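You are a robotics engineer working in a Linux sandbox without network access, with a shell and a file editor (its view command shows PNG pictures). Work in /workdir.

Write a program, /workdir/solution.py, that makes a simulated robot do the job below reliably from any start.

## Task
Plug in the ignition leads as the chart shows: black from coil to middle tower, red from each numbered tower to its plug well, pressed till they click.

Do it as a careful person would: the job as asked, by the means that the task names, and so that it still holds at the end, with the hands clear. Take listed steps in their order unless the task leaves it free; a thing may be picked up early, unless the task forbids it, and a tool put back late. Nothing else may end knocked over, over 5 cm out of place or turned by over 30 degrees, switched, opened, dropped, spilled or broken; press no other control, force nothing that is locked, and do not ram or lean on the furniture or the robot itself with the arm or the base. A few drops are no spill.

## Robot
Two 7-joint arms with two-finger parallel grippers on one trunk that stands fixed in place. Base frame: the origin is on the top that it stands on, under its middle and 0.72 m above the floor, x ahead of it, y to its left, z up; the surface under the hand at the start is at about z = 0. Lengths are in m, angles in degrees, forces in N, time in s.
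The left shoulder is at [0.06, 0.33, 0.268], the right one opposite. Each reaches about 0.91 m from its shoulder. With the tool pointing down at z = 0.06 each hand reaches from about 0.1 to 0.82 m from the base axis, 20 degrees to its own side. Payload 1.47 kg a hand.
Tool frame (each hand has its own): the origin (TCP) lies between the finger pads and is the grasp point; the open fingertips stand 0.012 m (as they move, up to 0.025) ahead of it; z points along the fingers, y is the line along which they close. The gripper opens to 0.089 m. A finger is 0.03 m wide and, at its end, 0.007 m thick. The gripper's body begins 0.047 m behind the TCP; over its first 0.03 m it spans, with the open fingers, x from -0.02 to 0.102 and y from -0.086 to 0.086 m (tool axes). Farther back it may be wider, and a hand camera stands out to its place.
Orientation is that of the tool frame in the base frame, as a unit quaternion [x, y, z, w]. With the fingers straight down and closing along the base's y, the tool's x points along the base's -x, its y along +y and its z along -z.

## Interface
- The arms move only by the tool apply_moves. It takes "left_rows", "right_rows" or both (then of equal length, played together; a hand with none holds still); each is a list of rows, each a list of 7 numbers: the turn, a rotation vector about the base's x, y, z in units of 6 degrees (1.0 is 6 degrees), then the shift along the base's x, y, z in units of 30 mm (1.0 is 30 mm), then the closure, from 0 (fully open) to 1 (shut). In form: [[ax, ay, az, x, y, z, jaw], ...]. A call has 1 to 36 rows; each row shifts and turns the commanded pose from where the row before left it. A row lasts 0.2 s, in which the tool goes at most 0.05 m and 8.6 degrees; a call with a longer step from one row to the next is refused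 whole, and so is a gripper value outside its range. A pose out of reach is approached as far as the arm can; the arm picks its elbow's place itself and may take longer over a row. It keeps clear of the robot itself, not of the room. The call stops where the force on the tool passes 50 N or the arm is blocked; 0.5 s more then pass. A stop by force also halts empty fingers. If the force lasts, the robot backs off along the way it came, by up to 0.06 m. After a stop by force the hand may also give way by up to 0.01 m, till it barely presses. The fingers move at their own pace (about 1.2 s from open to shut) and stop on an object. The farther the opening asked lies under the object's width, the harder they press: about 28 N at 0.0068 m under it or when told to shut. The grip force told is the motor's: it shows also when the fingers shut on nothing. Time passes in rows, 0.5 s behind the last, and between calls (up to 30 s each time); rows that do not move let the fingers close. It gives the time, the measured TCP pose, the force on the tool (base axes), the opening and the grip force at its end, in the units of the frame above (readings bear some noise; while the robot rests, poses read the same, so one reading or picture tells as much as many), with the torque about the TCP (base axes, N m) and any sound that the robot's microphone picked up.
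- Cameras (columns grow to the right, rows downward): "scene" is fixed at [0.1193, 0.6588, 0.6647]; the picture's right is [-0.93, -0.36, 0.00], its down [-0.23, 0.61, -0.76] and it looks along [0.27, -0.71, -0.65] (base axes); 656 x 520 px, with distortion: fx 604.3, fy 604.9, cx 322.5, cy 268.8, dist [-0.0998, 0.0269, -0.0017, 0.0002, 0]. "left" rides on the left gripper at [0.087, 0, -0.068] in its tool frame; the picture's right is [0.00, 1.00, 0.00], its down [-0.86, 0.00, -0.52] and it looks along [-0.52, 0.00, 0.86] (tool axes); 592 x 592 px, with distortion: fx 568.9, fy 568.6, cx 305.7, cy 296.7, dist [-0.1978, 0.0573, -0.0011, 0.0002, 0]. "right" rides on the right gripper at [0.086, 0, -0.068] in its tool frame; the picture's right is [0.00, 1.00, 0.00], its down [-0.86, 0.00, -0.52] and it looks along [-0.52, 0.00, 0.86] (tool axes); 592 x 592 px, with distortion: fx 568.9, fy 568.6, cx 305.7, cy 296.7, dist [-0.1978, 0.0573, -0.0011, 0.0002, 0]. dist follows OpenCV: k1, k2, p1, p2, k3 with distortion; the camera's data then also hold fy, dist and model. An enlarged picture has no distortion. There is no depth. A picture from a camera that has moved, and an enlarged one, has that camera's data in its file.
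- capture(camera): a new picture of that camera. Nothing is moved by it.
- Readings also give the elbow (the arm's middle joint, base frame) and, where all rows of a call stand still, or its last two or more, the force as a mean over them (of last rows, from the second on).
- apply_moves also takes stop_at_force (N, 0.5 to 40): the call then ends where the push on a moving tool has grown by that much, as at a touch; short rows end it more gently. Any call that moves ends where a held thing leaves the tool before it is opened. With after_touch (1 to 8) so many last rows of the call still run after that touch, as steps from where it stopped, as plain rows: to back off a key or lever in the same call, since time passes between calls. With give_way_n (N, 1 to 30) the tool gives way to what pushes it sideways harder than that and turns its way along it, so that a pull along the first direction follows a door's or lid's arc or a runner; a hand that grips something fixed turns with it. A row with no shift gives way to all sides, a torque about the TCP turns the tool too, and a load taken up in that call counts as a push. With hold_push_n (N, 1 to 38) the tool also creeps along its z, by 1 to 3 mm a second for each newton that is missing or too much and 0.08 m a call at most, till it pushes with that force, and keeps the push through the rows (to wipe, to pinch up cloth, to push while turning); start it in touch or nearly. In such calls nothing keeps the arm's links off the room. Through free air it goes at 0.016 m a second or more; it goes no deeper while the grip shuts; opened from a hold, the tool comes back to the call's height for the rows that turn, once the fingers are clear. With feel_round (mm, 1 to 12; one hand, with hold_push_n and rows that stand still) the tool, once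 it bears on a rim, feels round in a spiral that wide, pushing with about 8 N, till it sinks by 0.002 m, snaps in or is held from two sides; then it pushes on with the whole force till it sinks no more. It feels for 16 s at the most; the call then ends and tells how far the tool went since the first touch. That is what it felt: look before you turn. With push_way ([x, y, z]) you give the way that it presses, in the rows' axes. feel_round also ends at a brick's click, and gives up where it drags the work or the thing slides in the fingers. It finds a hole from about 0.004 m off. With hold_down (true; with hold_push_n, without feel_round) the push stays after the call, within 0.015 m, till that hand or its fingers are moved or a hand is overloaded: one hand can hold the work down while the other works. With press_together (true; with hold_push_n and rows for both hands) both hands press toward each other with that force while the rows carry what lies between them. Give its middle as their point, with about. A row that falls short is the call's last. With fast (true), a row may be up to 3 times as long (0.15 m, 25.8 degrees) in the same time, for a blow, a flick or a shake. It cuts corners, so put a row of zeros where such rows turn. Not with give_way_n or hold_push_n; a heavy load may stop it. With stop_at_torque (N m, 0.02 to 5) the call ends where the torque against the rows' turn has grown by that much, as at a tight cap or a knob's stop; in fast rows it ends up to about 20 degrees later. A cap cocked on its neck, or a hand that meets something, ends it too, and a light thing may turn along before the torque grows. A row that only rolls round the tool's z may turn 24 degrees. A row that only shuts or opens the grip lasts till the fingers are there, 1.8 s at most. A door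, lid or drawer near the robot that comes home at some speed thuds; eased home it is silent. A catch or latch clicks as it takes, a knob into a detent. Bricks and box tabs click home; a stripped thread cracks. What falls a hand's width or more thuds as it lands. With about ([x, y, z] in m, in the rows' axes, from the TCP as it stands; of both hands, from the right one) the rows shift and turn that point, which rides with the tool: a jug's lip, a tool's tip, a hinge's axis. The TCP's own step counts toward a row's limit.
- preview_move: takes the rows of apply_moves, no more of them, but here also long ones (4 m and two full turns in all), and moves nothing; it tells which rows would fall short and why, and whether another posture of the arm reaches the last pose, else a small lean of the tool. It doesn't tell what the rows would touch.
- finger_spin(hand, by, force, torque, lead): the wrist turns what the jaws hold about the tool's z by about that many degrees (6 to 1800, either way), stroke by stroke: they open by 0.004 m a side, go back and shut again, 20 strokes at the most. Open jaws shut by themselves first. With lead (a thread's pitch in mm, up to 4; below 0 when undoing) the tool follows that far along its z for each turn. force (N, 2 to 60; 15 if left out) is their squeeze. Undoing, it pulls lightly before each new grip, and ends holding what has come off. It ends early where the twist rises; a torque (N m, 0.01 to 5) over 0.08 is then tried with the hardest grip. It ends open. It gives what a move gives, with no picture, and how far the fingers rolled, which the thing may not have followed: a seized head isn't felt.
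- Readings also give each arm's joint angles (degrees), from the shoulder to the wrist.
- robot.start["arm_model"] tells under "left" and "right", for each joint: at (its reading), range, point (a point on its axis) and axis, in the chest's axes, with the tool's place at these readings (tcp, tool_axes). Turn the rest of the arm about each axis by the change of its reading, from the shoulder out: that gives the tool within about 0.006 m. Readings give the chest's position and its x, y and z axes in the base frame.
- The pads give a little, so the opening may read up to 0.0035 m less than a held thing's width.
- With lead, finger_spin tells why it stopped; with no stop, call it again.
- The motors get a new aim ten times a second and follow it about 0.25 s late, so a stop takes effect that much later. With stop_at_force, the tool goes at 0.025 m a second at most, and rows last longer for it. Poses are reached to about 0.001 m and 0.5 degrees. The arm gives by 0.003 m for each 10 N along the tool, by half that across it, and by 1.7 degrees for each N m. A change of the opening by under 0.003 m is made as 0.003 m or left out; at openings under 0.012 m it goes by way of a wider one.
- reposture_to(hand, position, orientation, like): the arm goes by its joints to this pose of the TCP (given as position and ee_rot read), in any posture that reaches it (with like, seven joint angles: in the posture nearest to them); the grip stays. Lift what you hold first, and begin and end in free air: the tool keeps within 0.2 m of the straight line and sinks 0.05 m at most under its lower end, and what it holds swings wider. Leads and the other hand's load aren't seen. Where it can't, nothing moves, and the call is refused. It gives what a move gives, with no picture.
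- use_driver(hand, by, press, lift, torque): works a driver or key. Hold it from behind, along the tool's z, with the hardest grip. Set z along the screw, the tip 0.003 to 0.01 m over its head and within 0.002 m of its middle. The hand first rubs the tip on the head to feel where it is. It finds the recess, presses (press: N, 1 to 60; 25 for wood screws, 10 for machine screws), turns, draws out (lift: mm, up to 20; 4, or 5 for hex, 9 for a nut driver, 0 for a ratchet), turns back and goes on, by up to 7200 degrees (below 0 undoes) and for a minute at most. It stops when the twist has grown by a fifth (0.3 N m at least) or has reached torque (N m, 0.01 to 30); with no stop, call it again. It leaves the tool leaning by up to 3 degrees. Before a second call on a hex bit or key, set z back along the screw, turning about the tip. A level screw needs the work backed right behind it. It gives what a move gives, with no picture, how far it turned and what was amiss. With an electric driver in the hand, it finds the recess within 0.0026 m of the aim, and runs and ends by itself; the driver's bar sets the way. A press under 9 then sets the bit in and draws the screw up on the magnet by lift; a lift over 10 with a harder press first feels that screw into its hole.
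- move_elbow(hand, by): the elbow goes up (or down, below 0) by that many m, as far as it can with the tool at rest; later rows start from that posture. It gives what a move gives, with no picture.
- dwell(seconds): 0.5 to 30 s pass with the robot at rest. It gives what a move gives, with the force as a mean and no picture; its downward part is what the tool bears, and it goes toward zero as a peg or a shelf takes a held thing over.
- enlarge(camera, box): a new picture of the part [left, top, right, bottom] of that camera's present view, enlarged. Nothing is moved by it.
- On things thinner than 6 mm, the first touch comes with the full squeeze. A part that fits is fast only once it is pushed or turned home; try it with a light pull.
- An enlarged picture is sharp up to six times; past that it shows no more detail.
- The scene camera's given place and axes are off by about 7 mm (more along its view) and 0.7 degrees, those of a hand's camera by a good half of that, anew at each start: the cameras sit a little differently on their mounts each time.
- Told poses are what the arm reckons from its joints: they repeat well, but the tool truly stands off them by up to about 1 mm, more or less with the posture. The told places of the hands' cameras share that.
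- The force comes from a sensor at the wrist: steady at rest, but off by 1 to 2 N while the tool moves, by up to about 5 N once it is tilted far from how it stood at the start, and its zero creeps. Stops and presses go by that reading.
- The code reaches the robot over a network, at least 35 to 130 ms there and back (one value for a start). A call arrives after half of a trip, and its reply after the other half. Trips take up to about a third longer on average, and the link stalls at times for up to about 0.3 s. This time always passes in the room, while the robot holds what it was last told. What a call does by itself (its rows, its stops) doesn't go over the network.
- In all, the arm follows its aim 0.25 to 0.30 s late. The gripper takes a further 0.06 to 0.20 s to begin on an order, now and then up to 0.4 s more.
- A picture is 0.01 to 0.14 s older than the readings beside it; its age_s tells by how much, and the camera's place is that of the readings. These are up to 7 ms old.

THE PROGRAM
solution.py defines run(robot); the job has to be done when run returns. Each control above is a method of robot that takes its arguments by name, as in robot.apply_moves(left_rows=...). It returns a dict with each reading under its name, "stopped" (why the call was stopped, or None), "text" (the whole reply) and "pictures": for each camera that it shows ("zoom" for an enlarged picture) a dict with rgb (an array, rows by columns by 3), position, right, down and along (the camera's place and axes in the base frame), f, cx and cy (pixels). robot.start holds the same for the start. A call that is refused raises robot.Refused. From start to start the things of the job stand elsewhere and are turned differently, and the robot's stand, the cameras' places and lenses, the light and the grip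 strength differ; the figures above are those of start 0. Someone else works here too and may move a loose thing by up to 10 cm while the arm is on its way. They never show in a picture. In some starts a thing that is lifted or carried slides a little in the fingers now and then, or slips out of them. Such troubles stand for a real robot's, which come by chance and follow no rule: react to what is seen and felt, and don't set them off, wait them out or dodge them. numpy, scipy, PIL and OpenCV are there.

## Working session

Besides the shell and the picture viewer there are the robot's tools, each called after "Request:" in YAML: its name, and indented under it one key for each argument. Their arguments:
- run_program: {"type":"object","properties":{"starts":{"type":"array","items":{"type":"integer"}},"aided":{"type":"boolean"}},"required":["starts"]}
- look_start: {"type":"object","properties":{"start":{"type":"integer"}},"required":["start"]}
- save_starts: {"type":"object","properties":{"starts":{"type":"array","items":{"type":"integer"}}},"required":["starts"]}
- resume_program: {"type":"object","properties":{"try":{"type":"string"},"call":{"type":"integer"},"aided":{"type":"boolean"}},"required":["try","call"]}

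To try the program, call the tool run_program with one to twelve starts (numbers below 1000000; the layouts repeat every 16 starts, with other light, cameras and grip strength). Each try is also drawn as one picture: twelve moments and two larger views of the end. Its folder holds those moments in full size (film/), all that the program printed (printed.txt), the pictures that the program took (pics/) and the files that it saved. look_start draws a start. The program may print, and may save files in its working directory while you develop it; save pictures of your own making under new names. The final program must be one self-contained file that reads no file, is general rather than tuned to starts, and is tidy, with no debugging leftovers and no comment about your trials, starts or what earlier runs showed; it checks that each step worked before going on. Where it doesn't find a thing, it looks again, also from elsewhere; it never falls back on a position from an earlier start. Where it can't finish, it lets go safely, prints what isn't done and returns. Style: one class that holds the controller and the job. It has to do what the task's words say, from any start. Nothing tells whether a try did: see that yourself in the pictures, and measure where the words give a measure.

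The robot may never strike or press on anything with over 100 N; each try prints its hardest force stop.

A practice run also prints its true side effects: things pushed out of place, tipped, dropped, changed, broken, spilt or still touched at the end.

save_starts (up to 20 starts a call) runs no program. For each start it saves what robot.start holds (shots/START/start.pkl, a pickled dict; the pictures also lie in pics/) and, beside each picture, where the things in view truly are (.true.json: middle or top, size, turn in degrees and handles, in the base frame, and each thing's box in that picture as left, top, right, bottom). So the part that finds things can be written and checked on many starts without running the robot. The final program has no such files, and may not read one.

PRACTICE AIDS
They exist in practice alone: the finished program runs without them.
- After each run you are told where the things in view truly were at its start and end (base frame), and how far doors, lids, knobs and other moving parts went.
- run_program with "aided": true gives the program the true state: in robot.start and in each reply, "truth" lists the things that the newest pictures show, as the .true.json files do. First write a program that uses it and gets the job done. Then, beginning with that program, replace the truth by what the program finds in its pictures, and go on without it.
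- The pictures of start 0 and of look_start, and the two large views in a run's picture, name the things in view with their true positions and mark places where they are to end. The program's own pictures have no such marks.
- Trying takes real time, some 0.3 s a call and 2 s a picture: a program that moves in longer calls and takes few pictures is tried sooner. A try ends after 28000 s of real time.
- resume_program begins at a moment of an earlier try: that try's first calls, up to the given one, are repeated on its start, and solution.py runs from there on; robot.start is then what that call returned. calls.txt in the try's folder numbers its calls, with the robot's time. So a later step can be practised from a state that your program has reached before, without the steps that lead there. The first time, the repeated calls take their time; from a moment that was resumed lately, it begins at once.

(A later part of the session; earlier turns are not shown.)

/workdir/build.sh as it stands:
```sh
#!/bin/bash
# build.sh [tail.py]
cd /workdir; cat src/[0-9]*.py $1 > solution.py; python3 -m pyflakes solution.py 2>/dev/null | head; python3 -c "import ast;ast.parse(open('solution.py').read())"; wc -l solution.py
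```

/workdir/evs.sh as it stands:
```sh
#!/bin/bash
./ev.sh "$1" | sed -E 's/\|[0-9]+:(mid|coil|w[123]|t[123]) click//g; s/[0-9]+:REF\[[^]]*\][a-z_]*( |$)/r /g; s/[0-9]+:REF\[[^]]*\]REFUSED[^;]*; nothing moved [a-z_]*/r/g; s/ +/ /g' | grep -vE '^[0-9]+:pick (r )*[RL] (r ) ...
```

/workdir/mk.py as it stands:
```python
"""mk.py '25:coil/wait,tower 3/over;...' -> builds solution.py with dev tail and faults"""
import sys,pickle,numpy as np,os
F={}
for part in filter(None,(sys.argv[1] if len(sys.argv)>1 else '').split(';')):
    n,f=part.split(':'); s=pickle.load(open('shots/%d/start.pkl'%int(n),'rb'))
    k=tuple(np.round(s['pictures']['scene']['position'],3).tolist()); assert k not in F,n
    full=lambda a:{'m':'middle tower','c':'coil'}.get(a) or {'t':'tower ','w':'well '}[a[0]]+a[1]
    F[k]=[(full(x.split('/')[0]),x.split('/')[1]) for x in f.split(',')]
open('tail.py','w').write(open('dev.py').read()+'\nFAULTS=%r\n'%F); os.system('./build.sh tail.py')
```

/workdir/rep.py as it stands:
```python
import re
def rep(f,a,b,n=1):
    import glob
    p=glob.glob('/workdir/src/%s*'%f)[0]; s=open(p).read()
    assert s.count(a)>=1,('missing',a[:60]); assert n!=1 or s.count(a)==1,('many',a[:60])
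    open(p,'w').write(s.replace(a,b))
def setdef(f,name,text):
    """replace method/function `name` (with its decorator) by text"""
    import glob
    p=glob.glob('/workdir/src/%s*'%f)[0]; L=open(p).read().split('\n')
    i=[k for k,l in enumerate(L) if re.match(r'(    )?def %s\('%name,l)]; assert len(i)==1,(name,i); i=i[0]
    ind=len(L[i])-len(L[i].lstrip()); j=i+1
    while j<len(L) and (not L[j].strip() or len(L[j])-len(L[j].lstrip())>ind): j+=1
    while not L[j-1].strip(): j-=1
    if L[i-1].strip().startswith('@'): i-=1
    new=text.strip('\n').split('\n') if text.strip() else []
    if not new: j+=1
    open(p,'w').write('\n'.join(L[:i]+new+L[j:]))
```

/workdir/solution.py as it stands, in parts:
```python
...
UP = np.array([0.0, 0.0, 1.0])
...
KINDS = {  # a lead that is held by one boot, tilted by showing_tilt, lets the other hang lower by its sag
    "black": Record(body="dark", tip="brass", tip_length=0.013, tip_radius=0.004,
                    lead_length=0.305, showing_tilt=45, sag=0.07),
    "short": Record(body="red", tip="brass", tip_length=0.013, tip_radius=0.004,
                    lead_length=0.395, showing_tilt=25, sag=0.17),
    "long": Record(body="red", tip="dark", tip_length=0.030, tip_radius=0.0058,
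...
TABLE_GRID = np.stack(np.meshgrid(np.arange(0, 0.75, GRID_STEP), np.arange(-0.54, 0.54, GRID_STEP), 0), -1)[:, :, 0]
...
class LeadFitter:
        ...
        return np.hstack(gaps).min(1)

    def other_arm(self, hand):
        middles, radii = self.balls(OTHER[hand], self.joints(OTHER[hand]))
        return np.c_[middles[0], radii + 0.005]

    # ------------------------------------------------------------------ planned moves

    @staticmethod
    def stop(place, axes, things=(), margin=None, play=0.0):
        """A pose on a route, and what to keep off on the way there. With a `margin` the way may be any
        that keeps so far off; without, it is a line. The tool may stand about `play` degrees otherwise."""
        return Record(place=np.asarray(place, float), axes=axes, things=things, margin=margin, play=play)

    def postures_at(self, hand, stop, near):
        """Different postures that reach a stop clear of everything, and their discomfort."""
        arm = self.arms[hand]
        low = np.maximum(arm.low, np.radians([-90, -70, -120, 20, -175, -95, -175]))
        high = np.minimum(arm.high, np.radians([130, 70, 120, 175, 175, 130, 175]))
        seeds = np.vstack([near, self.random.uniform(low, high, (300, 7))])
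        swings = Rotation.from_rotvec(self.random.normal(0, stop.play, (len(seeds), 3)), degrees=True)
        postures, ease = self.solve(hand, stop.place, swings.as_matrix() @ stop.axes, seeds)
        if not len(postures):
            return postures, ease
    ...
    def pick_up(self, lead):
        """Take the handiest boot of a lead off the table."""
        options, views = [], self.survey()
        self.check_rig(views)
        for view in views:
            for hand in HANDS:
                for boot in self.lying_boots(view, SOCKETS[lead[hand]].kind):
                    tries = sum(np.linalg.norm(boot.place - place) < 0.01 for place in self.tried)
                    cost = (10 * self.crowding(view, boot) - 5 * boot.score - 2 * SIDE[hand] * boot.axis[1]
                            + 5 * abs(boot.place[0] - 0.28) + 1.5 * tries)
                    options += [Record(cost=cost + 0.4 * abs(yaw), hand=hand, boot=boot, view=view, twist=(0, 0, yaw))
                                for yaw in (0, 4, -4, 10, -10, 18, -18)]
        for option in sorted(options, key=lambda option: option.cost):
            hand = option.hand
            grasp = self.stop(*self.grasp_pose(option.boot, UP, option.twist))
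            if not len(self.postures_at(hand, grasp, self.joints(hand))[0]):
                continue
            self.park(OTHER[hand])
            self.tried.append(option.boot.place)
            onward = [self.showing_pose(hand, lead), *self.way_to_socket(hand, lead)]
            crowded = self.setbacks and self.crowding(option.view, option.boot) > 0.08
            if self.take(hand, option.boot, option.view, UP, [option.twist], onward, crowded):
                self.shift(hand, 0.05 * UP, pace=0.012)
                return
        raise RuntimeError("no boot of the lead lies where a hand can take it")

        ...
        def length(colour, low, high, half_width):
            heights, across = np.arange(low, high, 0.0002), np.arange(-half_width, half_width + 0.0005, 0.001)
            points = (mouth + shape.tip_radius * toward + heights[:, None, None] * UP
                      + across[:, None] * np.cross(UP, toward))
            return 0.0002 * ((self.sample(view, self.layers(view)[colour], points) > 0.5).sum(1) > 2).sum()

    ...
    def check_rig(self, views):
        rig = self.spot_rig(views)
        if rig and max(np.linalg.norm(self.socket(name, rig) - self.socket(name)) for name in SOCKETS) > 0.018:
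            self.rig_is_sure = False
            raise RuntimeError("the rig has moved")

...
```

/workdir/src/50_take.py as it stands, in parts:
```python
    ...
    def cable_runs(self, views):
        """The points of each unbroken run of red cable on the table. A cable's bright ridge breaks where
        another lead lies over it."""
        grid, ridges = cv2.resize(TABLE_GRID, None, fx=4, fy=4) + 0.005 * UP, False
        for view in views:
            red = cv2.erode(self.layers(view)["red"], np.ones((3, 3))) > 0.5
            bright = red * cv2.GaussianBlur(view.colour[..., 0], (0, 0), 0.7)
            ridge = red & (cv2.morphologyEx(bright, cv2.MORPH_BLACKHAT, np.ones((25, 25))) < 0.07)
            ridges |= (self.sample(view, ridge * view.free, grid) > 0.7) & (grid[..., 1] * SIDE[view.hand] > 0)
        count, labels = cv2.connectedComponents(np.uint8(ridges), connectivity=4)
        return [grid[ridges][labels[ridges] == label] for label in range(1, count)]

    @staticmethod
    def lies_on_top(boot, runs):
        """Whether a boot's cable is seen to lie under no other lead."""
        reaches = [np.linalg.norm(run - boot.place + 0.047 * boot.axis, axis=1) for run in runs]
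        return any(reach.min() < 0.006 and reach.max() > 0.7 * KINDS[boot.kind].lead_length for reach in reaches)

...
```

View /workdir/v/a.png

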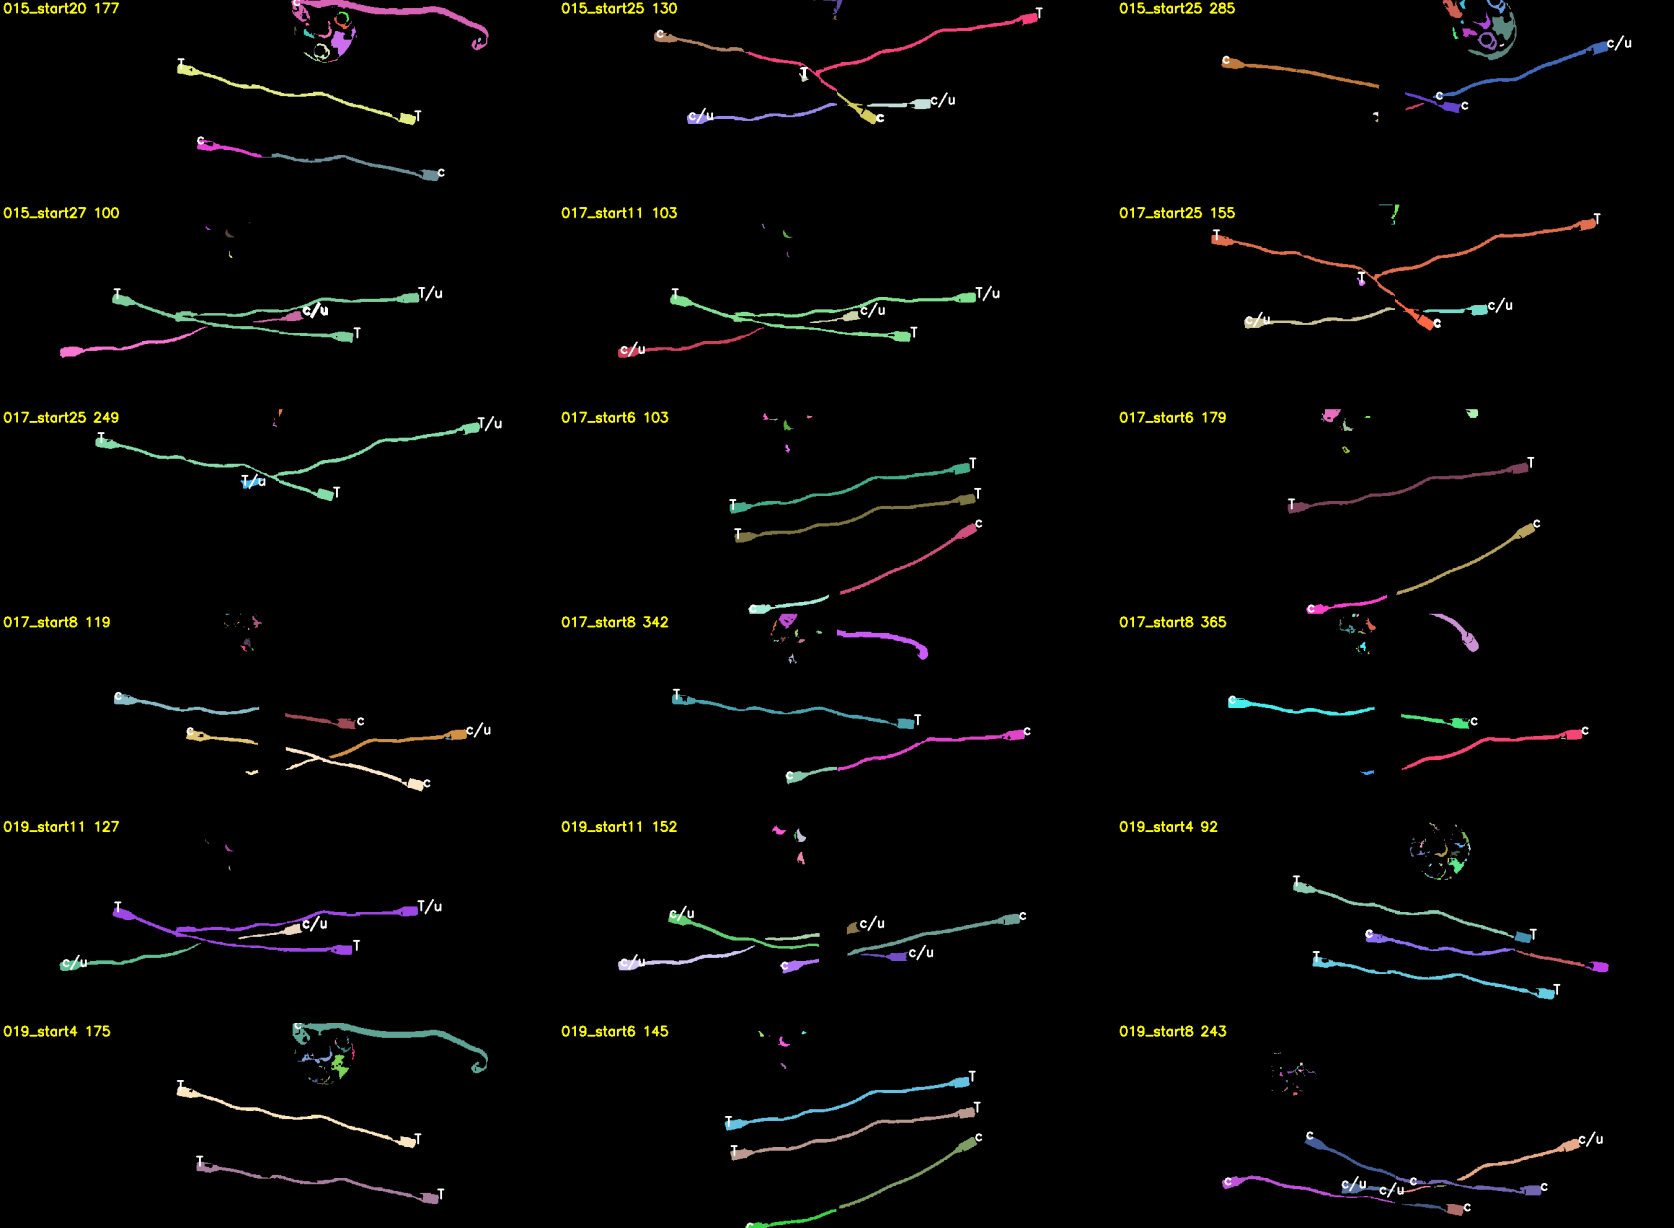

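```bash
cd /workdir && python3 - <<'E'
from rep import *
setdef('50','lies_on_top','''
    @staticmethod
    def may_be_covered(boot, runs):
        """Whether a red boot's cable is not seen to lie on top for most of its length."""
        reaches = [np.linalg.norm(run - boot.place + 0.047 * boot.axis, axis=1) for run in runs]
        reach = max((reach.max() for reach in reaches if reach.min() < 0.006), default=0)
        return KINDS[boot.kind].body == "red" and reach < 0.7 * KINDS[boot.kind].lead_length
''')
rep('50','''        self.check_rig(views)
        for view in views:
''','''        self.check_rig(views)
        runs = self.cable_runs(views)
        for view in views:
''')
rep('50','''+ 5 * abs(boot.place[0] - 0.28) + 1.5 * tries)''','''+ 5 * abs(boot.place[0] - 0.28) + 1.4 * self.may_be_covered(boot, runs) + 1.5 * tries)''')
rep('50','''        grid, ridges = cv2.resize(TABLE_GRID, None, fx=4, fy=4) + 0.005 * UP, False
''','''        grid = cv2.resize(TABLE_GRID, None, fx=4, fy=4) + 0.005 * UP
        ridges = np.zeros(grid.shape[:2], bool)
''')
E
./build.sh && python3 -m pyflakes solution.py; awk 'length>120' solution.py; cat tail.py | head -150; cat ev.sh
```

```text
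1384 solution.py


# ======================================================= DEV TAIL
import pickle,time,traceback
np.set_printoptions(suppress=True,linewidth=250,precision=1)
def true_boots(T):
    out=[];C=[(np.array(c),t['name']) for t in T or () if 'corners' in t and 'lead' in t['name'] for c in t['corners']]
    for t in T or ():
        if 'boot' in t['name'] and C:
            c=np.array(t['centre']); want=.032 if 'long' in t['name'] else .0232; e,n=min(C,key=lambda e:abs(np.linalg.norm(e[0]-c)-want))
            if np.linalg.norm(e-c)>.04: continue
            d=unit(c-e); k='long' if 'long' in t['name'] else 'black' if 'coil' in n else 'short'
            out.append(Record(kind=k,place=c+d*(.003 if k=='long' else .0115),axis=d))
    return out
class Spy:
    def __init__(r,robot): r.r=robot; r.start=robot.start; r.Refused=robot.Refused; r.truth=robot.start.get('truth'); r.pics=[]; r.n=0; r.f=open('log.txt','w'); r.last=robot.start; r.stack=[]
    def say(r,*a): print('%3d %5.0f'%(r.n,r.last['clock']),*a,file=r.f,flush=True)
    def __getattr__(r,name):
        def call(**k):
            try: o=getattr(r.r,name)(**k)
            except r.Refused as e: r.say('REFUSED',name,k.get('hand'),np.round(k.get('like',0)),str(e)[:60],'/'.join(r.stack)); raise
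            r.n+=1
            if name in('capture','enlarge'):
                r.truth=o.get('truth'); p=dict(o['pictures']['zoom' if name=='enlarge' else k['camera']])
                p['rgb']=cv2.imencode('.png',p['rgb'])[1]
                r.pics.append(dict(n=r.n,tag='/'.join(r.stack),cam=k['camera'],pic=p,truth=r.truth,read={a:b for a,b in r.last.items() if a not in('pictures','truth')},state=pickle.dumps({a:getattr(r.s,a) for a in('held','mount','table_colour','rig','plugged','heading')})))
            else:
                r.last=o; h=k.get('hand') or ('left' if 'left_rows' in k else 'right')
                x=[l for l in o['text'].split('\n') if not l.startswith(('left_','right_','chest','clock','left joints','right joints','truth','stops so far'))]
                r.say('  .',name[:5],h,np.array(o[h+'_position'])*1000,'F',np.array(o[h+'_wrist_force']),'w %.1f/%.1f'%(o['left_width']*1000,o['right_width']*1000),np.round(o[h+'_joint angles']).astype(int),r.stack[-1:])
                if x and 'changed by as much' not in str(x): r.say('NOTE',h,r.stack[-1:],str(x)[:230])
            return o
        return call
class Dev(LeadFitter):
    def press_home(s,hand,name,rest):
        o=super().press_home(hand,name,rest)
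        if s.robot.truth:
            t=s.tip_showing(hand,name)
            s.robot.say(' seat',name,'tip %.1f'%(t*1000),[(b.place-s.socket(name))*1000 for b in true_boots(s.robot.truth) if np.linalg.norm(b.place-s.socket(name))<.02])
        return o
    def fault(s,name,phase,hand):
        if (name,phase) in s.faults:
            s.faults.remove((name,phase)); s.robot.say('TROUBLE FAULT',name,phase,hand)
            if phase=='lost': s.rig_is_sure=False; raise RuntimeError('lost')
            if phase=='lay': s.lay_down([l for l in LEADS if name in l.values()][0]); raise RuntimeError('laid')
            s.set_opening(hand,.03); s.reading=s.robot.dwell(seconds=2); s.set_opening(hand,0); s.check_grips(); raise RuntimeError('fault')
    def bring_to_socket(s,hand,lead):
        s.fault(lead[hand],'wait',hand)
        super().bring_to_socket(hand,lead)
        s.fault(lead[hand],'over',hand); s.fault(lead[hand],'other',OTHER[hand]); s.fault(lead[hand],'lay',hand); s.fault(lead[hand],'lost',hand)
    def fit_lead(s,lead):
        assert super().fit_lead(lead),'lead failed'
        return True
    def take_hanging(s,hand,lead):
        if (lead['left'],'show') in s.faults:
            h=OTHER[hand]; s.park(hand); s.carry(h,s.showing_pose(h,lead)); s.fault(lead['left'],'show',h)
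        super().take_hanging(hand,lead)
    def enter(s,hand,name):
        o=super().enter(hand,name); s.fault(name,'in',hand); return o
    def spot_rig(s,views):
        o=super().spot_rig(views)
        if s.rig: s.robot.say(' spot_rig off',o and '%.1f'%(1000*max(np.linalg.norm(s.socket(n,o)-s.socket(n)) for n in SOCKETS)))
        return o
    def see_held(s,hand,own,side):
        b=super().see_held(hand,own,side); s.robot.say(' held',s.scores[-3:],s.err(b,own.place-b.place)); return b
    scores=[]
    def err(s,b,deep):
        B=true_boots(s.robot.truth)
        if not B: return ''
        t=min(B,key=lambda t:np.linalg.norm(t.place-b.place)); F=frame_of(b.axis,deep)
        return 'err(ax,lat,deep) %s ang %s'%((b.place-t.place)@F*1000,np.degrees((b.axis-t.axis)@F)[1:])
    def fit_boot(s,views,boot,deep,*a,**k):
        b=super().fit_boot(views,boot,deep,*a,**k)
        s.scores.append(round(float(b.score),2))
        if s.robot.stack[-1] not in('lying_boots','boots_around','aim'): s.robot.say(' fit',len(views),b.kind,b.place*1000,b.axis*100,'%.2f'%b.score,s.err(b,views[-1 if 'take' in s.robot.stack else 0].place-b.place))
        return b
def traced(name):
    f=getattr(Dev,name)
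    def g(s,*a,**k):
        r=s.robot; quiet=name in('lying_boots','boots_around','look_at','park','carry','fit_rig','approach','let_go','survey','tip_showing','press','check_rig','watch','bring_to_socket','enter')
        if not quiet: r.say('>',name,*[x for x in a if isinstance(x,str)])
        r.stack.append(name)
        try: o=f(s,*a,**k)
        except RuntimeError as e:
            if not getattr(e,'said',0): r.say('TROUBLE',e,'/'.join(r.stack)); e.said=1
            raise
        finally: r.stack.pop()
        if name=='aim':
            h=a[0]; g=s.held[h]; T=[t for t in r.truth or () if 'rig' in t['name']]
            r.say(' aim',getattr(s,'last_aim',''),'grip',(g.place-GRIP.place)@frame_of(GRIP.axis,GRIP_SIDE)*1000,'piv %.1f'%np.degrees(g.axis@GRIP_SIDE),'rig',s.rig.place*1000,'%.1f'%heading_of(s.rig.axes[:,0]),T and (T[0]['centre'],T[0]['yaw']))
        elif name in('lying_boots','boots_around'): r.say(' ',name,[(b.kind,(b.place*1000).round().astype(int).tolist(),round(float(b.score),2)) for b in o])
        elif name=='fit_rig': r.say(' fit_rig',o and (o.place*1000,round(heading_of(o.axes[:,0]),2)),{h:m*1000 for h,m in s.mount.items()} if k else '')
        elif name=='look_at' and o is None: r.say(' NO LOOK',a[0],r.stack)
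        elif name in('press_home','take','approach','enter','press'): r.say(' <',name,o)
        return o
    setattr(Dev,name,g)
for _n in 'find_rig enter press watch bring_to_socket check_sockets unplug survey fit_rig pick_up take_hanging take approach plug aim press_home lying_boots boots_around look_at park carry tip_showing let_go tidy take_loose lay_down check_rig check_seats take_loose_end ease_rig_off hand_back'.split():
    if hasattr(Dev,_n): traced(_n)
def run(robot):
    r=Spy(robot); s=r.s=Dev(r); s.faults=list(FAULTS.get(tuple(np.round(robot.start['pictures']['scene']['position'],3).tolist()),())); t=time.time()
    try: s.run()
    except Exception: r.say(traceback.format_exc()); print(traceback.format_exc()[-600:])
    finally: pickle.dump(r.pics,open('log.pkl','wb')); print('plugged',len(s.plugged),'real %.0f s'%(time.time()-t))

FAULTS={}
#!/bin/bash
# compact event list of runs
for d in /workdir/runs/$1; do echo "== $(basename $d)"; python3 - $d <<'PY'
import sys,re
out=[]
for l in open(sys.argv[1]+'/log.txt'):
    l=re.sub(' +',' ',l.strip()); p=l.split(' ',2)
    if len(p)<3 or not p[0].isdigit():
        if 'Error' in l: out.append('\n'+l)
        continue
    n,t=p[0],p[2]
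    if t.startswith('> pick_up'): out.append('\n'+n+':pick')
    elif t.startswith('> take '): out.append(t[7].upper())
    elif t.startswith('< approach') and '(0, 0, 0)' not in t: out.append(t[11:].replace(' ',''))
    elif t.startswith('> aim'): out.append('|'+n+':'+t.split(' ',3)[3].replace('tower ','t').replace('well ','w').replace('middle tower','mid'))
    elif t.startswith('aim '):
        m=re.search(r'grip \[(.*?)\] piv (\S+)',t); g=[float(x) for x in m[1].split()]
        if abs(g[0])>2 or abs(g[1])>1.5 or not -2<g[2]<6 or abs(float(m[2]))>6: out.append('grip%s/%s'%(g,m[2]))
    elif t.startswith('held'):
        m=re.search(r'deep\) \[(.*?)\]',t)
        if m and 2<max(abs(float(x)) for x in m[1].split())<20: out.append('ERR['+m[1]+']')
        if min(eval(t[5:t.index(']')+1]))<.4: out.append(t[5:t.index(']')+1])
    elif 'since the first touch' in t: out.append('feel')
    elif t.startswith('< press '): out.append('click' if 'True' in t else 'stall')
    elif t.startswith('spot_rig off'):
        if 'None' in t or float(t.split()[-1])>10: out.append(t)
    elif t.startswith('REFUSED'): out.append(n+':REF'+t[t.index('['):t.index(']')+1].replace('. ',',').replace(' ','')+t.split('/')[-1])
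    elif t.startswith(('TROUBLE','NO LOOK','> find_rig','> ease','> hand_back','> take_loose','> check')): out.append('<'+n+' '+t[:90]+'>')
    elif t.startswith('NOTE') and "['heard: snap']" not in t: out.append('<'+n+' '+t[5:130]+'>')
print(' '.join(out))
PY
done
python3.13: No module named pyflakes
```

```bash
cd /workdir && python3 mk.py && wc -l solution.py && python3 -c "import ast;ast.parse(open('solution.py').read())"
```

```text
1489 solution.py
1489 solution.py
```

Request:
run_program:
  starts: [200,201,203,206,207,209,210,211,213,216,217,219]

```text
start 200: the program ran to its end; ended at 609 s after 355 calls; force stops 0; side effects: none; picture: runs/022_start200/film.png
truly, at the start (base frame, m): coil lead middle [0.171, 0.1, 0.005]; short lead boot middle [0.195, 0.237, 0.009], turned -1.0 degrees; spark plug lead middle [0.226, -0.108, 0.005]; short lead boot middle [0.187, 0.073, 0.009], turned -177.0 degrees; long lead boot middle [0.256, -0.298, 0.009], turned 6.0 degrees; spark plug lead middle [0.222, -0.043, 0.008]; short lead boot middle [0.254, 0.139, 0.008], turned -10.0 degrees; spark plug lead middle [0.293, 0.073, 0.005]; short lead boot middle [0.312, 0.256, 0.009], turned -4.0 degrees; long lead boot middle [0.272, -0.119, 0.009], turned 176.0 degrees; ignition rig middle [0.395, 0.01, 0.046], turned -97.0 degrees; ignition chart middle [0.575, -0.071, 0.133], turned -94.0 degrees
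truly, at the end (base frame, m): coil lead middle [0.422, 0.114, 0.176]; short lead boot middle [0.416, 0.17, 0.105], turned -65.0 degrees; short lead boot middle [0.404, 0.071, 0.102], turned -133.0 degrees; spark plug lead middle [0.385, 0.005, 0.18]; short lead boot middle [0.373, 0.076, 0.098], turned 14.0 degrees; long lead boot middle [0.388, -0.044, 0.063], turned -175.0 degrees; spark plug lead middle [0.391, -0.027, 0.179]; short lead boot middle [0.414, 0.044, 0.098], turned 134.0 degrees; long lead boot middle [0.382, -0.094, 0.064], turned 50.0 degrees; spark plug lead middle [0.401, -0.026, 0.162]; short lead boot middle [0.421, 0.095, 0.098], turned -15.0 degrees; long lead boot middle [0.375, -0.143, 0.063], turned -124.0 degrees; ignition rig middle [0.395, 0.01, 0.046], turned -97.0 degrees
All leads are plugged in.
plugged 8 real 947 s

start 201: the program ran to its end; ended at 646 s after 380 calls; force stops 0; side effects: none; picture: runs/022_start201/film.png
truly, at the start (base frame, m): coil lead middle [0.181, -0.042, 0.005]; short lead boot middle [0.159, 0.096, 0.009], turned 19.0 degrees; short lead boot middle [0.204, -0.18, 0.009], turned -173.0 degrees; spark plug lead middle [0.378, -0.129, 0.005]; short lead boot middle [0.328, 0.049, 0.008], turned 18.0 degrees; long lead boot middle [0.418, -0.318, 0.008], turned -169.0 degrees; spark plug lead middle [0.269, 0.045, 0.005]; short lead boot middle [0.258, 0.23, 0.009], turned 5.0 degrees; long lead boot middle [0.28, -0.147, 0.009], turned -174.0 degrees; spark plug lead middle [0.344, 0.106, 0.011]; short lead boot middle [0.39, 0.282, 0.009], turned -13.0 degrees; long lead boot middle [0.253, -0.06, 0.01], turned 164.0 degrees; ignition chart middle [0.607, 0.031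, 0.133], turned -81.0 degrees; ignition rig middle [0.45, -0.04, 0.049], turned -81.0 degrees
truly, at the end (base frame, m): coil lead middle [0.459, 0.07, 0.176]; short lead boot middle [0.438, 0.122, 0.104], turned -50.0 degrees; short lead boot middle [0.451, 0.024, 0.102], turned -119.0 degrees; spark plug lead middle [0.446, -0.049, 0.18]; short lead boot middle [0.42, 0.02, 0.098], turned -15.0 degrees; long lead boot middle [0.464, -0.092, 0.063], turned -170.0 degrees; spark plug lead middle [0.466, -0.083, 0.179]; short lead boot middle [0.467, 0.0, 0.098], turned 46.0 degrees; long lead boot middle [0.47, -0.142, 0.063], turned -164.0 degrees; spark plug lead middle [0.472, -0.072, 0.161]; short lead boot middle [0.461, 0.051, 0.098], turned 29.0 degrees; long lead boot middle [0.476, -0.191, 0.063], turned 172.0 degrees; ignition rig middle [0.457, -0.038, 0.046], turned -83.0 degrees
All leads are plugged in.
plugged 8 real 966 s

start 203: the program ran to its end; ended at 629 s after 347 calls; force stops 0; side effects: none; picture: runs/022_start203/film.png
truly, at the start (base frame, m): coil lead middle [0.157, -0.053, 0.005]; short lead boot middle [0.173, 0.085, 0.009], turned 22.0 degrees; short lead boot middle [0.14, -0.192, 0.009], turned 171.0 degrees; spark plug lead middle [0.239, 0.155, 0.005]; short lead boot middle [0.212, 0.338, 0.008], turned 6.0 degrees; long lead boot middle [0.273, -0.035, 0.008], turned -169.0 degrees; spark plug lead middle [0.258, 0.075, 0.013]; short lead boot middle [0.296, 0.255, 0.009], turned 167.0 degrees; long lead boot middle [0.237, -0.116, 0.008], turned -6.0 degrees; spark plug lead middle [0.285, -0.028, 0.005]; short lead boot middle [0.269, 0.156, 0.009], turned 6.0 degrees; long lead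 boot middle [0.301, -0.22, 0.009], turned -175.0 degrees; ignition rig middle [0.402, 0.027, 0.046], turned -80.0 degrees; ignition chart middle [0.587, 0.077, 0.133], turned -85.0 degrees
truly, at the end (base frame, m): coil lead middle [0.395, 0.135, 0.176]; short lead boot middle [0.375, 0.185, 0.104], turned -67.0 degrees; short lead boot middle [0.392, 0.088, 0.102], turned -98.0 degrees; spark plug lead middle [0.393, 0.016, 0.18]; short lead boot middle [0.362, 0.083, 0.098], turned -9.0 degrees; long lead boot middle [0.412, -0.027, 0.063], turned -162.0 degrees; spark plug lead middle [0.415, -0.015, 0.18]; short lead boot middle [0.41, 0.065, 0.099], turned 23.0 degrees; long lead boot middle [0.421, -0.077, 0.064], turned -131.0 degrees; spark plug lead middle [0.419, -0.005, 0.162]; short lead boot middle [0.401, 0.116, 0.098], turned 18.0 degrees; long lead boot middle [0.429, -0.125, 0.064], turned -137.0 degrees; ignition rig middle [0.402, 0.027, 0.046], turned -80.0 degrees
All leads are plugged in.
plugged 8 real 924 s

start 206: the program ran to its end; ended at 587 s after 334 calls; force stops 0; side effects: none; picture: runs/022_start206/film.png
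truly, at the start (base frame, m): coil lead middle [0.148, -0.108, 0.005]; short lead boot middle [0.151, 0.032, 0.009], turned 27.0 degrees; short lead boot middle [0.146, -0.247, 0.009], turned 177.0 degrees; spark plug lead middle [0.272, 0.066, 0.005]; short lead boot middle [0.297, 0.249, 0.009], turned -7.0 degrees; long lead boot middle [0.245, -0.125, 0.009], turned 174.0 degrees; spark plug lead middle [0.332, -0.135, 0.005]; short lead boot middle [0.348, 0.049, 0.009], turned -4.0 degrees; long lead boot middle [0.315, -0.327, 0.009], turned 177.0 degrees; spark plug lead middle [0.287, -0.059, 0.005]; short lead boot middle [0.319, 0.123, 0.009], turned -9.0 degrees; long lead boot middle [0.252, -0.249, 0.009], turned 172.0 degrees; ignition rig middle [0.435, -0.023, 0.046], turned -100.0 degrees; ignition chart middle [0.613, -0.068, 0.133], turned -97.0 degrees
truly, at the end (base frame, m): coil lead middle [0.465, 0.08, 0.176]; short lead boot middle [0.462, 0.135, 0.104], turned -69.0 degrees; short lead boot middle [0.446, 0.037, 0.102], turned -129.0 degrees; spark plug lead middle [0.423, -0.031, 0.181]; short lead boot middle [0.416, 0.043, 0.099], turned -41.0 degrees; long lead boot middle [0.426, -0.078, 0.063], turned -179.0 degrees; spark plug lead middle [0.434, -0.067, 0.179]; short lead boot middle [0.455, 0.01, 0.098], turned 31.0 degrees; long lead boot middle [0.418, -0.127, 0.063], turned 179.0 degrees; spark plug lead middle [0.441, -0.06, 0.162]; short lead boot middle [0.464, 0.061, 0.098], turned -41.0 degrees; long lead boot middle [0.41, -0.176, 0.063], turned -124.0 degrees; ignition rig middle [0.435, -0.023, 0.046], turned -100.0 degrees
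All leads are plugged in.
plugged 8 real 875 s

start 207: the program ran to its end; ended at 653 s after 380 calls; force stops 0; side effects: none; picture: runs/022_start207/film.png
truly, at the start (base frame, m): coil lead middle [0.165, 0.096, 0.005]; short lead boot middle [0.185, 0.234, 0.009], turned 20.0 degrees; short lead boot middle [0.145, -0.042, 0.009], turned 170.0 degrees; spark plug lead middle [0.209, 0.002, 0.005]; short lead boot middle [0.246, 0.183, 0.009], turned -10.0 degrees; long lead boot middle [0.169, -0.186, 0.009], turned 170.0 degrees; spark plug lead middle [0.289, 0.098, 0.005]; short lead boot middle [0.327, 0.279, 0.009], turned -11.0 degrees; long lead boot middle [0.248, -0.091, 0.009], turned 170.0 degrees; spark plug lead middle [0.309, -0.092, 0.005]; short lead boot middle [0.327, 0.092, 0.009], turned -4.0 degrees; long lead boot middle [0.289, -0.284, 0.009], turned 176.0 degrees; ignition rig middle [0.416, -0.008, 0.046], turned -96.0 degrees; ignition chart middle [0.587, -0.025, 0.133], turned -96.0 degrees
truly, at the end (base frame, m): coil lead middle [0.442, 0.097, 0.176]; short lead boot middle [0.434, 0.152, 0.105], turned -64.0 degrees; short lead boot middle [0.423, 0.053, 0.102], turned -130.0 degrees; spark plug lead middle [0.417, -0.052, 0.179]; short lead boot middle [0.434, 0.026, 0.098], turned 32.0 degrees; long lead boot middle [0.404, -0.113, 0.063], turned 177.0 degrees; spark plug lead middle [0.404, -0.015, 0.18]; short lead boot middle [0.392, 0.057, 0.098], turned -7.0 degrees; long lead boot middle [0.409, -0.063, 0.063], turned 180.0 degrees; spark plug lead middle [0.424, -0.044, 0.161]; short lead boot middle [0.44, 0.077, 0.098], turned -6.0 degrees; long lead boot middle [0.398, -0.162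, 0.063], turned -119.0 degrees; ignition rig middle [0.416, -0.008, 0.046], turned -96.0 degrees
Setback: the right hand has no hold on its boot.
All leads are plugged in.
plugged 8 real 997 s

start 209: the program ran to its end; ended at 598 s after 351 calls; force stops 0; side effects: none; picture: runs/022_start209/film.png
truly, at the start (base frame, m): coil lead middle [0.193, 0.043, 0.005]; short lead boot middle [0.203, -0.097, 0.009], turned -178.0 degrees; spark plug lead middle [0.27, 0.118, 0.005]; short lead boot middle [0.287, 0.302, 0.009], turned 172.0 degrees; long lead boot middle [0.235, -0.071, 0.009], turned -14.0 degrees; spark plug lead middle [0.265, 0.058, 0.011]; long lead boot middle [0.325, -0.125, 0.009], turned -163.0 degrees; spark plug lead middle [0.339, 0.032, 0.005]; short lead boot middle [0.33, 0.217, 0.009], turned 4.0 degrees; long lead boot middle [0.348, -0.16, 0.009], turned -175.0 degrees; ignition rig middle [0.425, -0.013, 0.046], turned -86.0 degrees; ignition chart middle [0.609, 0.076, 0.133], turned -83.0 degrees
truly, at the end (base frame, m): coil lead middle [0.433, 0.095, 0.176]; short lead boot middle [0.415, 0.147, 0.104], turned -54.0 degrees; short lead boot middle [0.422, 0.048, 0.103], turned -120.0 degrees; spark plug lead middle [0.432, -0.054, 0.179]; short lead boot middle [0.437, 0.024, 0.098], turned 41.0 degrees; long lead boot middle [0.432, -0.118, 0.063], turned -169.0 degrees; spark plug lead middle [0.439, -0.047, 0.159]; short lead boot middle [0.434, 0.075, 0.098], turned 154.0 degrees; long lead boot middle [0.435, -0.168, 0.063], turned 77.0 degrees; spark plug lead middle [0.413, -0.017, 0.181]; short lead boot middle [0.391, 0.047, 0.098], turned -27.0 degrees; long lead boot middle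 [0.429, -0.068, 0.063], turned -115.0 degrees; ignition rig middle [0.425, -0.013, 0.046], turned -86.0 degrees
All leads are plugged in.
plugged 8 real 953 s

start 210: the program ran to its end; ended at 595 s after 353 calls; force stops 0; side effects: none; picture: runs/022_start210/film.png
truly, at the start (base frame, m): coil lead middle [0.148, 0.037, 0.005]; short lead boot middle [0.171, 0.175, 0.009], turned 18.0 degrees; short lead boot middle [0.124, -0.1, 0.009], turned 168.0 degrees; spark plug lead middle [0.283, -0.16, 0.005]; short lead boot middle [0.267, 0.024, 0.009], turned 6.0 degrees; long lead boot middle [0.298, -0.353, 0.009], turned -173.0 degrees; spark plug lead middle [0.247, -0.021, 0.005]; short lead boot middle [0.25, 0.164, 0.009], turned 0.0 degrees; long lead boot middle [0.243, -0.214, 0.009], turned -179.0 degrees; spark plug lead middle [0.309, -0.073, 0.005]; short lead boot middle [0.294, 0.111, 0.009], turned 6.0 degrees; long lead boot middle [0.323, -0.265, 0.009], turned -174.0 degrees; ignition rig middle [0.403, -0.043, 0.046], turned -90.0 degrees; ignition chart middle [0.593, -0.015, 0.133], turned -86.0 degrees; fuse box lid middle [0.333, -0.585, 0.03], turned -86.0 degrees
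truly, at the end (base frame, m): coil lead middle [0.417, 0.063, 0.176]; short lead boot middle [0.404, 0.117, 0.105], turned -60.0 degrees; short lead boot middle [0.404, 0.018, 0.102], turned -121.0 degrees; spark plug lead middle [0.414, -0.078, 0.162]; short lead boot middle [0.418, 0.044, 0.099], turned -3.0 degrees; long lead boot middle [0.402, -0.198, 0.063], turned -116.0 degrees; spark plug lead middle [0.409, -0.086, 0.179]; short lead boot middle [0.417, -0.008, 0.098], turned 42.0 degrees; long lead boot middle [0.402, -0.149, 0.063], turned -165.0 degrees; spark plug lead middle [0.391, -0.053, 0.181]; short lead boot middle [0.373, 0.019, 0.098], turned -27.0 degrees; long lead boot middle [0.402, -0.099, 0.064], turned -171.0 degrees; ignition rig middle [0.403, -0.043, 0.046], turned -90.0 degrees
All leads are plugged in.
plugged 8 real 937 s

start 211: the program ran to its end; ended at 661 s after 383 calls; force stops 0; side effects: none; picture: runs/022_start211/film.png
truly, at the start (base frame, m): coil lead middle [0.148, 0.074, 0.005]; short lead boot middle [0.134, 0.213, 0.009], turned 21.0 degrees; short lead boot middle [0.162, -0.064, 0.009], turned -176.0 degrees; spark plug lead middle [0.2, 0.028, 0.005]; short lead boot middle [0.217, 0.211, 0.009], turned -4.0 degrees; long lead boot middle [0.182, -0.164, 0.009], turned 177.0 degrees; spark plug lead middle [0.261, 0.126, 0.005]; short lead boot middle [0.274, 0.31, 0.009], turned -3.0 degrees; long lead boot middle [0.246, -0.067, 0.009], turned 178.0 degrees; spark plug lead middle [0.317, 0.006, 0.005]; short lead boot middle [0.327, 0.19, 0.009], turned -2.0 degrees; long lead boot middle [0.306, -0.187, 0.009], turned 179.0 degrees; ignition rig middle [0.415, 0.022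, 0.046], turned -92.0 degrees; ignition chart middle [0.597, 0.042, 0.133], turned -91.0 degrees
truly, at the end (base frame, m): coil lead middle [0.431, 0.128, 0.176]; short lead boot middle [0.42, 0.182, 0.104], turned -58.0 degrees; short lead boot middle [0.418, 0.083, 0.102], turned -125.0 degrees; spark plug lead middle [0.42, -0.022, 0.179]; short lead boot middle [0.431, 0.057, 0.098], turned 36.0 degrees; long lead boot middle [0.412, -0.084, 0.063], turned -176.0 degrees; spark plug lead middle [0.426, -0.015, 0.162]; short lead boot middle [0.432, 0.109, 0.099], turned -28.0 degrees; long lead boot middle [0.41, -0.133, 0.063], turned -147.0 degrees; spark plug lead middle [0.405, 0.014, 0.18]; short lead boot middle [0.387, 0.085, 0.098], turned 11.0 degrees; long lead boot middle [0.413, -0.034, 0.063], turned -170.0 degrees; ignition rig middle [0.415, 0.022, 0.046], turned -92.0 degrees
Setback: the right hand has no hold on its boot.
All leads are plugged in.
plugged 8 real 980 s

start 213: the program ran to its end; ended at 617 s after 343 calls; force stops 0; side effects: none; picture: runs/022_start213/film.png
truly, at the start (base frame, m): coil lead middle [0.199, 0.078, 0.005]; short lead boot middle [0.198, 0.218, 0.009], turned 9.0 degrees; short lead boot middle [0.201, -0.061, 0.009], turned 178.0 degrees; spark plug lead middle [0.223, -0.014, 0.005]; short lead boot middle [0.27, 0.165, 0.009], turned 5.0 degrees; long lead boot middle [0.17, -0.199, 0.009], turned 168.0 degrees; spark plug lead middle [0.272, 0.067, 0.005]; short lead boot middle [0.301, 0.249, 0.009], turned 172.0 degrees; long lead boot middle [0.218, -0.118, 0.009], turned -22.0 degrees; spark plug lead middle [0.316, -0.038, 0.005]; short lead boot middle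 [0.378, 0.136, 0.009], turned -9.0 degrees; long lead boot middle [0.243, -0.216, 0.009], turned -31.0 degrees; ignition rig middle [0.452, -0.039, 0.046], turned -95.0 degrees; ignition chart middle [0.629, 0.017, 0.133], turned -94.0 degrees
truly, at the end (base frame, m): coil lead middle [0.472, 0.067, 0.176]; short lead boot middle [0.465, 0.121, 0.104], turned -66.0 degrees; short lead boot middle [0.458, 0.022, 0.102], turned -127.0 degrees; spark plug lead middle [0.441, -0.048, 0.182]; short lead boot middle [0.428, 0.025, 0.099], turned -35.0 degrees; long lead boot middle [0.447, -0.094, 0.064], turned -176.0 degrees; spark plug lead middle [0.46, -0.076, 0.162]; short lead boot middle [0.473, 0.047, 0.098], turned -33.0 degrees; long lead boot middle [0.439, -0.193, 0.063], turned -147.0 degrees; spark plug lead middle [0.454, -0.083, 0.18]; short lead boot middle [0.469, -0.004, 0.098], turned 33.0 degrees; long lead boot middle [0.443, -0.144, 0.064], turned -174.0 degrees; ignition rig middle [0.452, -0.039, 0.046], turned -95.0 degrees
All leads are plugged in.
plugged 8 real 918 s

start 216: the program ran to its end; ended at 613 s after 349 calls; force stops 0; side effects: none; picture: runs/022_start216/film.png
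truly, at the start (base frame, m): coil lead middle [0.171, 0.1, 0.005]; short lead boot middle [0.195, 0.237, 0.009], turned -1.0 degrees; short lead boot middle [0.147, -0.038, 0.009], turned 168.0 degrees; spark plug lead middle [0.226, -0.108, 0.005]; short lead boot middle [0.187, 0.073, 0.009], turned -177.0 degrees; long lead boot middle [0.256, -0.298, 0.009], turned 6.0 degrees; spark plug lead middle [0.222, -0.043, 0.008]; short lead boot middle [0.254, 0.139, 0.008], turned -10.0 degrees; long lead boot middle [0.173, -0.23, 0.009], turned 166.0 degrees; spark plug lead middle [0.293, 0.073, 0.005]; short lead boot middle [0.312, 0.256, 0.009], turned -4.0 degrees; long lead boot middle [0.272, -0.119, 0.009], turned 176.0 degrees; ignition rig middle [0.395, 0.01, 0.046], turned -97.0 degrees; ignition chart middle [0.575, -0.071, 0.133], turned -94.0 degrees
truly, at the end (base frame, m): coil lead middle [0.422, 0.114, 0.176]; short lead boot middle [0.416, 0.17, 0.104], turned -65.0 degrees; short lead boot middle [0.404, 0.071, 0.102], turned -131.0 degrees; spark plug lead middle [0.385, 0.005, 0.181]; short lead boot middle [0.374, 0.076, 0.098], turned 18.0 degrees; long lead boot middle [0.388, -0.044, 0.064], turned -175.0 degrees; spark plug lead middle [0.392, -0.028, 0.179]; short lead boot middle [0.414, 0.044, 0.098], turned 126.0 degrees; long lead boot middle [0.382, -0.094, 0.063], turned 61.0 degrees; spark plug lead middle [0.401, -0.026, 0.162]; short lead boot middle [0.421, 0.095, 0.098], turned -13.0 degrees; long lead boot middle [0.376, -0.143, 0.063], turned -123.0 degrees; ignition rig middle [0.395, 0.01, 0.046], turned -97.0 degrees
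All leads are plugged in.
plugged 8 real 960 s

start 217: the program ran to its end; ended at 657 s after 380 calls; force stops 0; side effects: none; picture: runs/022_start217/film.png
truly, at the start (base frame, m): coil lead middle [0.181, -0.042, 0.005]; short lead boot middle [0.159, 0.096, 0.009], turned 19.0 degrees; short lead boot middle [0.204, -0.18, 0.009], turned -173.0 degrees; spark plug lead middle [0.378, -0.129, 0.005]; short lead boot middle [0.328, 0.049, 0.008], turned 18.0 degrees; long lead boot middle [0.418, -0.318, 0.008], turned -169.0 degrees; spark plug lead middle [0.269, 0.046, 0.005]; short lead boot middle [0.258, 0.23, 0.009], turned 5.0 degrees; long lead boot middle [0.28, -0.147, 0.009], turned -174.0 degrees; spark plug lead middle [0.344, 0.106, 0.011]; short lead boot middle [0.39, 0.283, 0.009], turned -13.0 degrees; long lead boot middle [0.253, -0.06, 0.01], turned 164.0 degrees; ignition chart middle [0.607, 0.031, 0.133], turned -81.0 degrees; ignition rig middle [0.45, -0.04, 0.049], turned -81.0 degrees; fuse box lid middle [0.399, -0.559, 0.03], turned -81.0 degrees; main fuse middle [0.278, -0.532, 0.006], turned -81.0 degrees
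truly, at the end (base frame, m): coil lead middle [0.458, 0.07, 0.175]; short lead boot middle [0.437, 0.122, 0.104], turned -48.0 degrees; short lead boot middle [0.45, 0.023, 0.102], turned -117.0 degrees; spark plug lead middle [0.445, -0.047, 0.181]; short lead boot middle [0.419, 0.02, 0.098], turned -15.0 degrees; long lead boot middle [0.463, -0.093, 0.064], turned -163.0 degrees; spark plug lead middle [0.465, -0.081, 0.179]; short lead boot middle [0.466, 0.0, 0.098], turned 49.0 degrees; long lead boot middle [0.47, -0.142, 0.064], turned -166.0 degrees; spark plug lead middle [0.472, -0.072, 0.162]; short lead boot middle [0.46, 0.051, 0.098], turned 28.0 degrees; long lead boot middle [0.476, -0.191, 0.064], turned 174.0 degrees; ignition rig middle [0.457, -0.038, 0.046], turned -83.0 degrees
All leads are plugged in.
plugged 8 real 966 s

start 219: the program ran to its end; ended at 579 s after 334 calls; force stops 0; side effects: none; picture: runs/022_start219/film.png
truly, at the start (base frame, m): coil lead middle [0.157, -0.053, 0.005]; short lead boot middle [0.173, 0.085, 0.009], turned 22.0 degrees; short lead boot middle [0.14, -0.192, 0.009], turned 171.0 degrees; spark plug lead middle [0.239, 0.155, 0.005]; short lead boot middle [0.212, 0.338, 0.008], turned 6.0 degrees; long lead boot middle [0.273, -0.035, 0.008], turned -169.0 degrees; spark plug lead middle [0.258, 0.075, 0.013]; short lead boot middle [0.296, 0.255, 0.009], turned 167.0 degrees; long lead boot middle [0.237, -0.116, 0.008], turned -6.0 degrees; spark plug lead middle [0.285, -0.028, 0.005]; short lead boot middle [0.269, 0.156, 0.009], turned 6.0 degrees; long lead boot middle [0.301, -0.22, 0.009], turned -175.0 degrees; ignition chart middle [0.587, 0.077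, 0.133], turned -85.0 degrees; ignition rig middle [0.402, 0.027, 0.046], turned -80.0 degrees
truly, at the end (base frame, m): coil lead middle [0.395, 0.135, 0.177]; short lead boot middle [0.375, 0.185, 0.104], turned -68.0 degrees; short lead boot middle [0.392, 0.088, 0.102], turned -101.0 degrees; spark plug lead middle [0.393, 0.017, 0.181]; short lead boot middle [0.362, 0.083, 0.098], turned -10.0 degrees; long lead boot middle [0.412, -0.027, 0.064], turned -159.0 degrees; spark plug lead middle [0.415, -0.015, 0.18]; short lead boot middle [0.41, 0.065, 0.098], turned 26.0 degrees; long lead boot middle [0.421, -0.077, 0.063], turned -135.0 degrees; spark plug lead middle [0.419, -0.005, 0.161]; short lead boot middle [0.401, 0.116, 0.098], turned 16.0 degrees; long lead boot middle [0.429, -0.125, 0.063], turned -110.0 degrees; ignition rig middle [0.402, 0.027, 0.046], turned -80.0 degrees
All leads are plugged in.
plugged 8 real 848 s
```

```bash
cd /workdir && ./build.sh && cp -r src src_022; W=330 ./evs.sh '022*'
```

```text
1384 solution.py
== 022_start200
<0 > find_rig> 
21:pick L R |62:mid grip[-0.5, 0.3, -1.8]/-8.0 click |80:coil grip[0.0, -0.2, 1.1]/6.2 click 
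93:pick R L (30,0,0) 
256:pick R L (30,0,0) r <340 > check_sockets>
== 022_start201
<0 > find_rig> <21 > ease_rig_off left> r <29 > find_rig> spot_rig off 13.9 
280:pick L R <360 > check_sockets>
== 022_start203
<0 > find_rig> 
22:pick L R |79:coil feel click 
95:pick R L (30,0,0) |138:w3 feel click 
249:pick R L <334 > check_sockets>
== 022_start206
<0 > find_rig> 
236:pick R L <316 > check_sockets>
== 022_start207
<0 > find_rig> 
89:pick R L (30,0,0) 
255:pick R <272 right ['pick_up'] ['stopped in row 5 (right hand): the held thing left the tool; the commanded pose is now the measured one']> <276 TROUBLE the right hand has no hold on its boot take_hanging/carry> 
276:pick r r r r r r r r spot_rig off None L R r |341:t1 grip[0.2, -0.0, 0.8]/6.2 click <358 > check_sockets>
== 022_start209
<0 > find_rig> 
91:pick R L (30,0,0) 
256:pick L (0,0,-18) R |317:t1 grip[0.4, 4.0, 1.0]/3.1 click <336 > check_sockets>
== 022_start210
<0 > find_rig> 
90:pick R L (30,0,0) 
170:pick R L r <206 right ['carry'] ["right hand out of reach, approached as far as the arm can: row 7 (row 7: the arm would meet the robot's bod> r <207 right ['carry'] ["right hand out of reach, approached as far as the arm can: row 1 (row 1: the arm would meet the robot's bod> r r <229 right ['let_go'] ["right hand out of rea
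254:pick L R <335 > check_sockets>
== 022_start211
<0 > find_rig> 
167:pick R <184 right ['pick_up'] ['stopped in row 5 (right hand): the held thing left the tool; the commanded pose is now the measured one']> <188 TROUBLE the right hand has no hold on its boot take_hanging/carry> 
285:pick R (0,0,4) L (30,0,0) r <367 > check_sockets>
== 022_start213
<0 > find_rig> 
21:pick L R |76:coil grip[0.7, -0.4, 2.4]/6.8 click 
91:pick L R |153:t3 grip[-0.1, -0.1, 2.4]/7.4 click 
248:pick L R |311:t1 grip[0.2, -0.3, 2.0]/6.9 click <325 > check_sockets>
== 022_start216
<0 > find_rig> 
22:pick L R |77:coil grip[0.1, 0.0, 2.4]/6.5 click 
90:pick R L (30,0,0) 
252:pick R L (30,0,0) r <333 > check_sockets>
== 022_start217
<0 > find_rig> <21 > ease_rig_off left> r <29 > find_rig> spot_rig off 14.5 
285:pick L (0,0,-4) R <364 > check_sockets>
== 022_start219
<0 > find_rig> 
22:pick L R |73:coil feel click 
89:pick R L (30,0,0) 
242:pick R L <320 > check_sockets>
```

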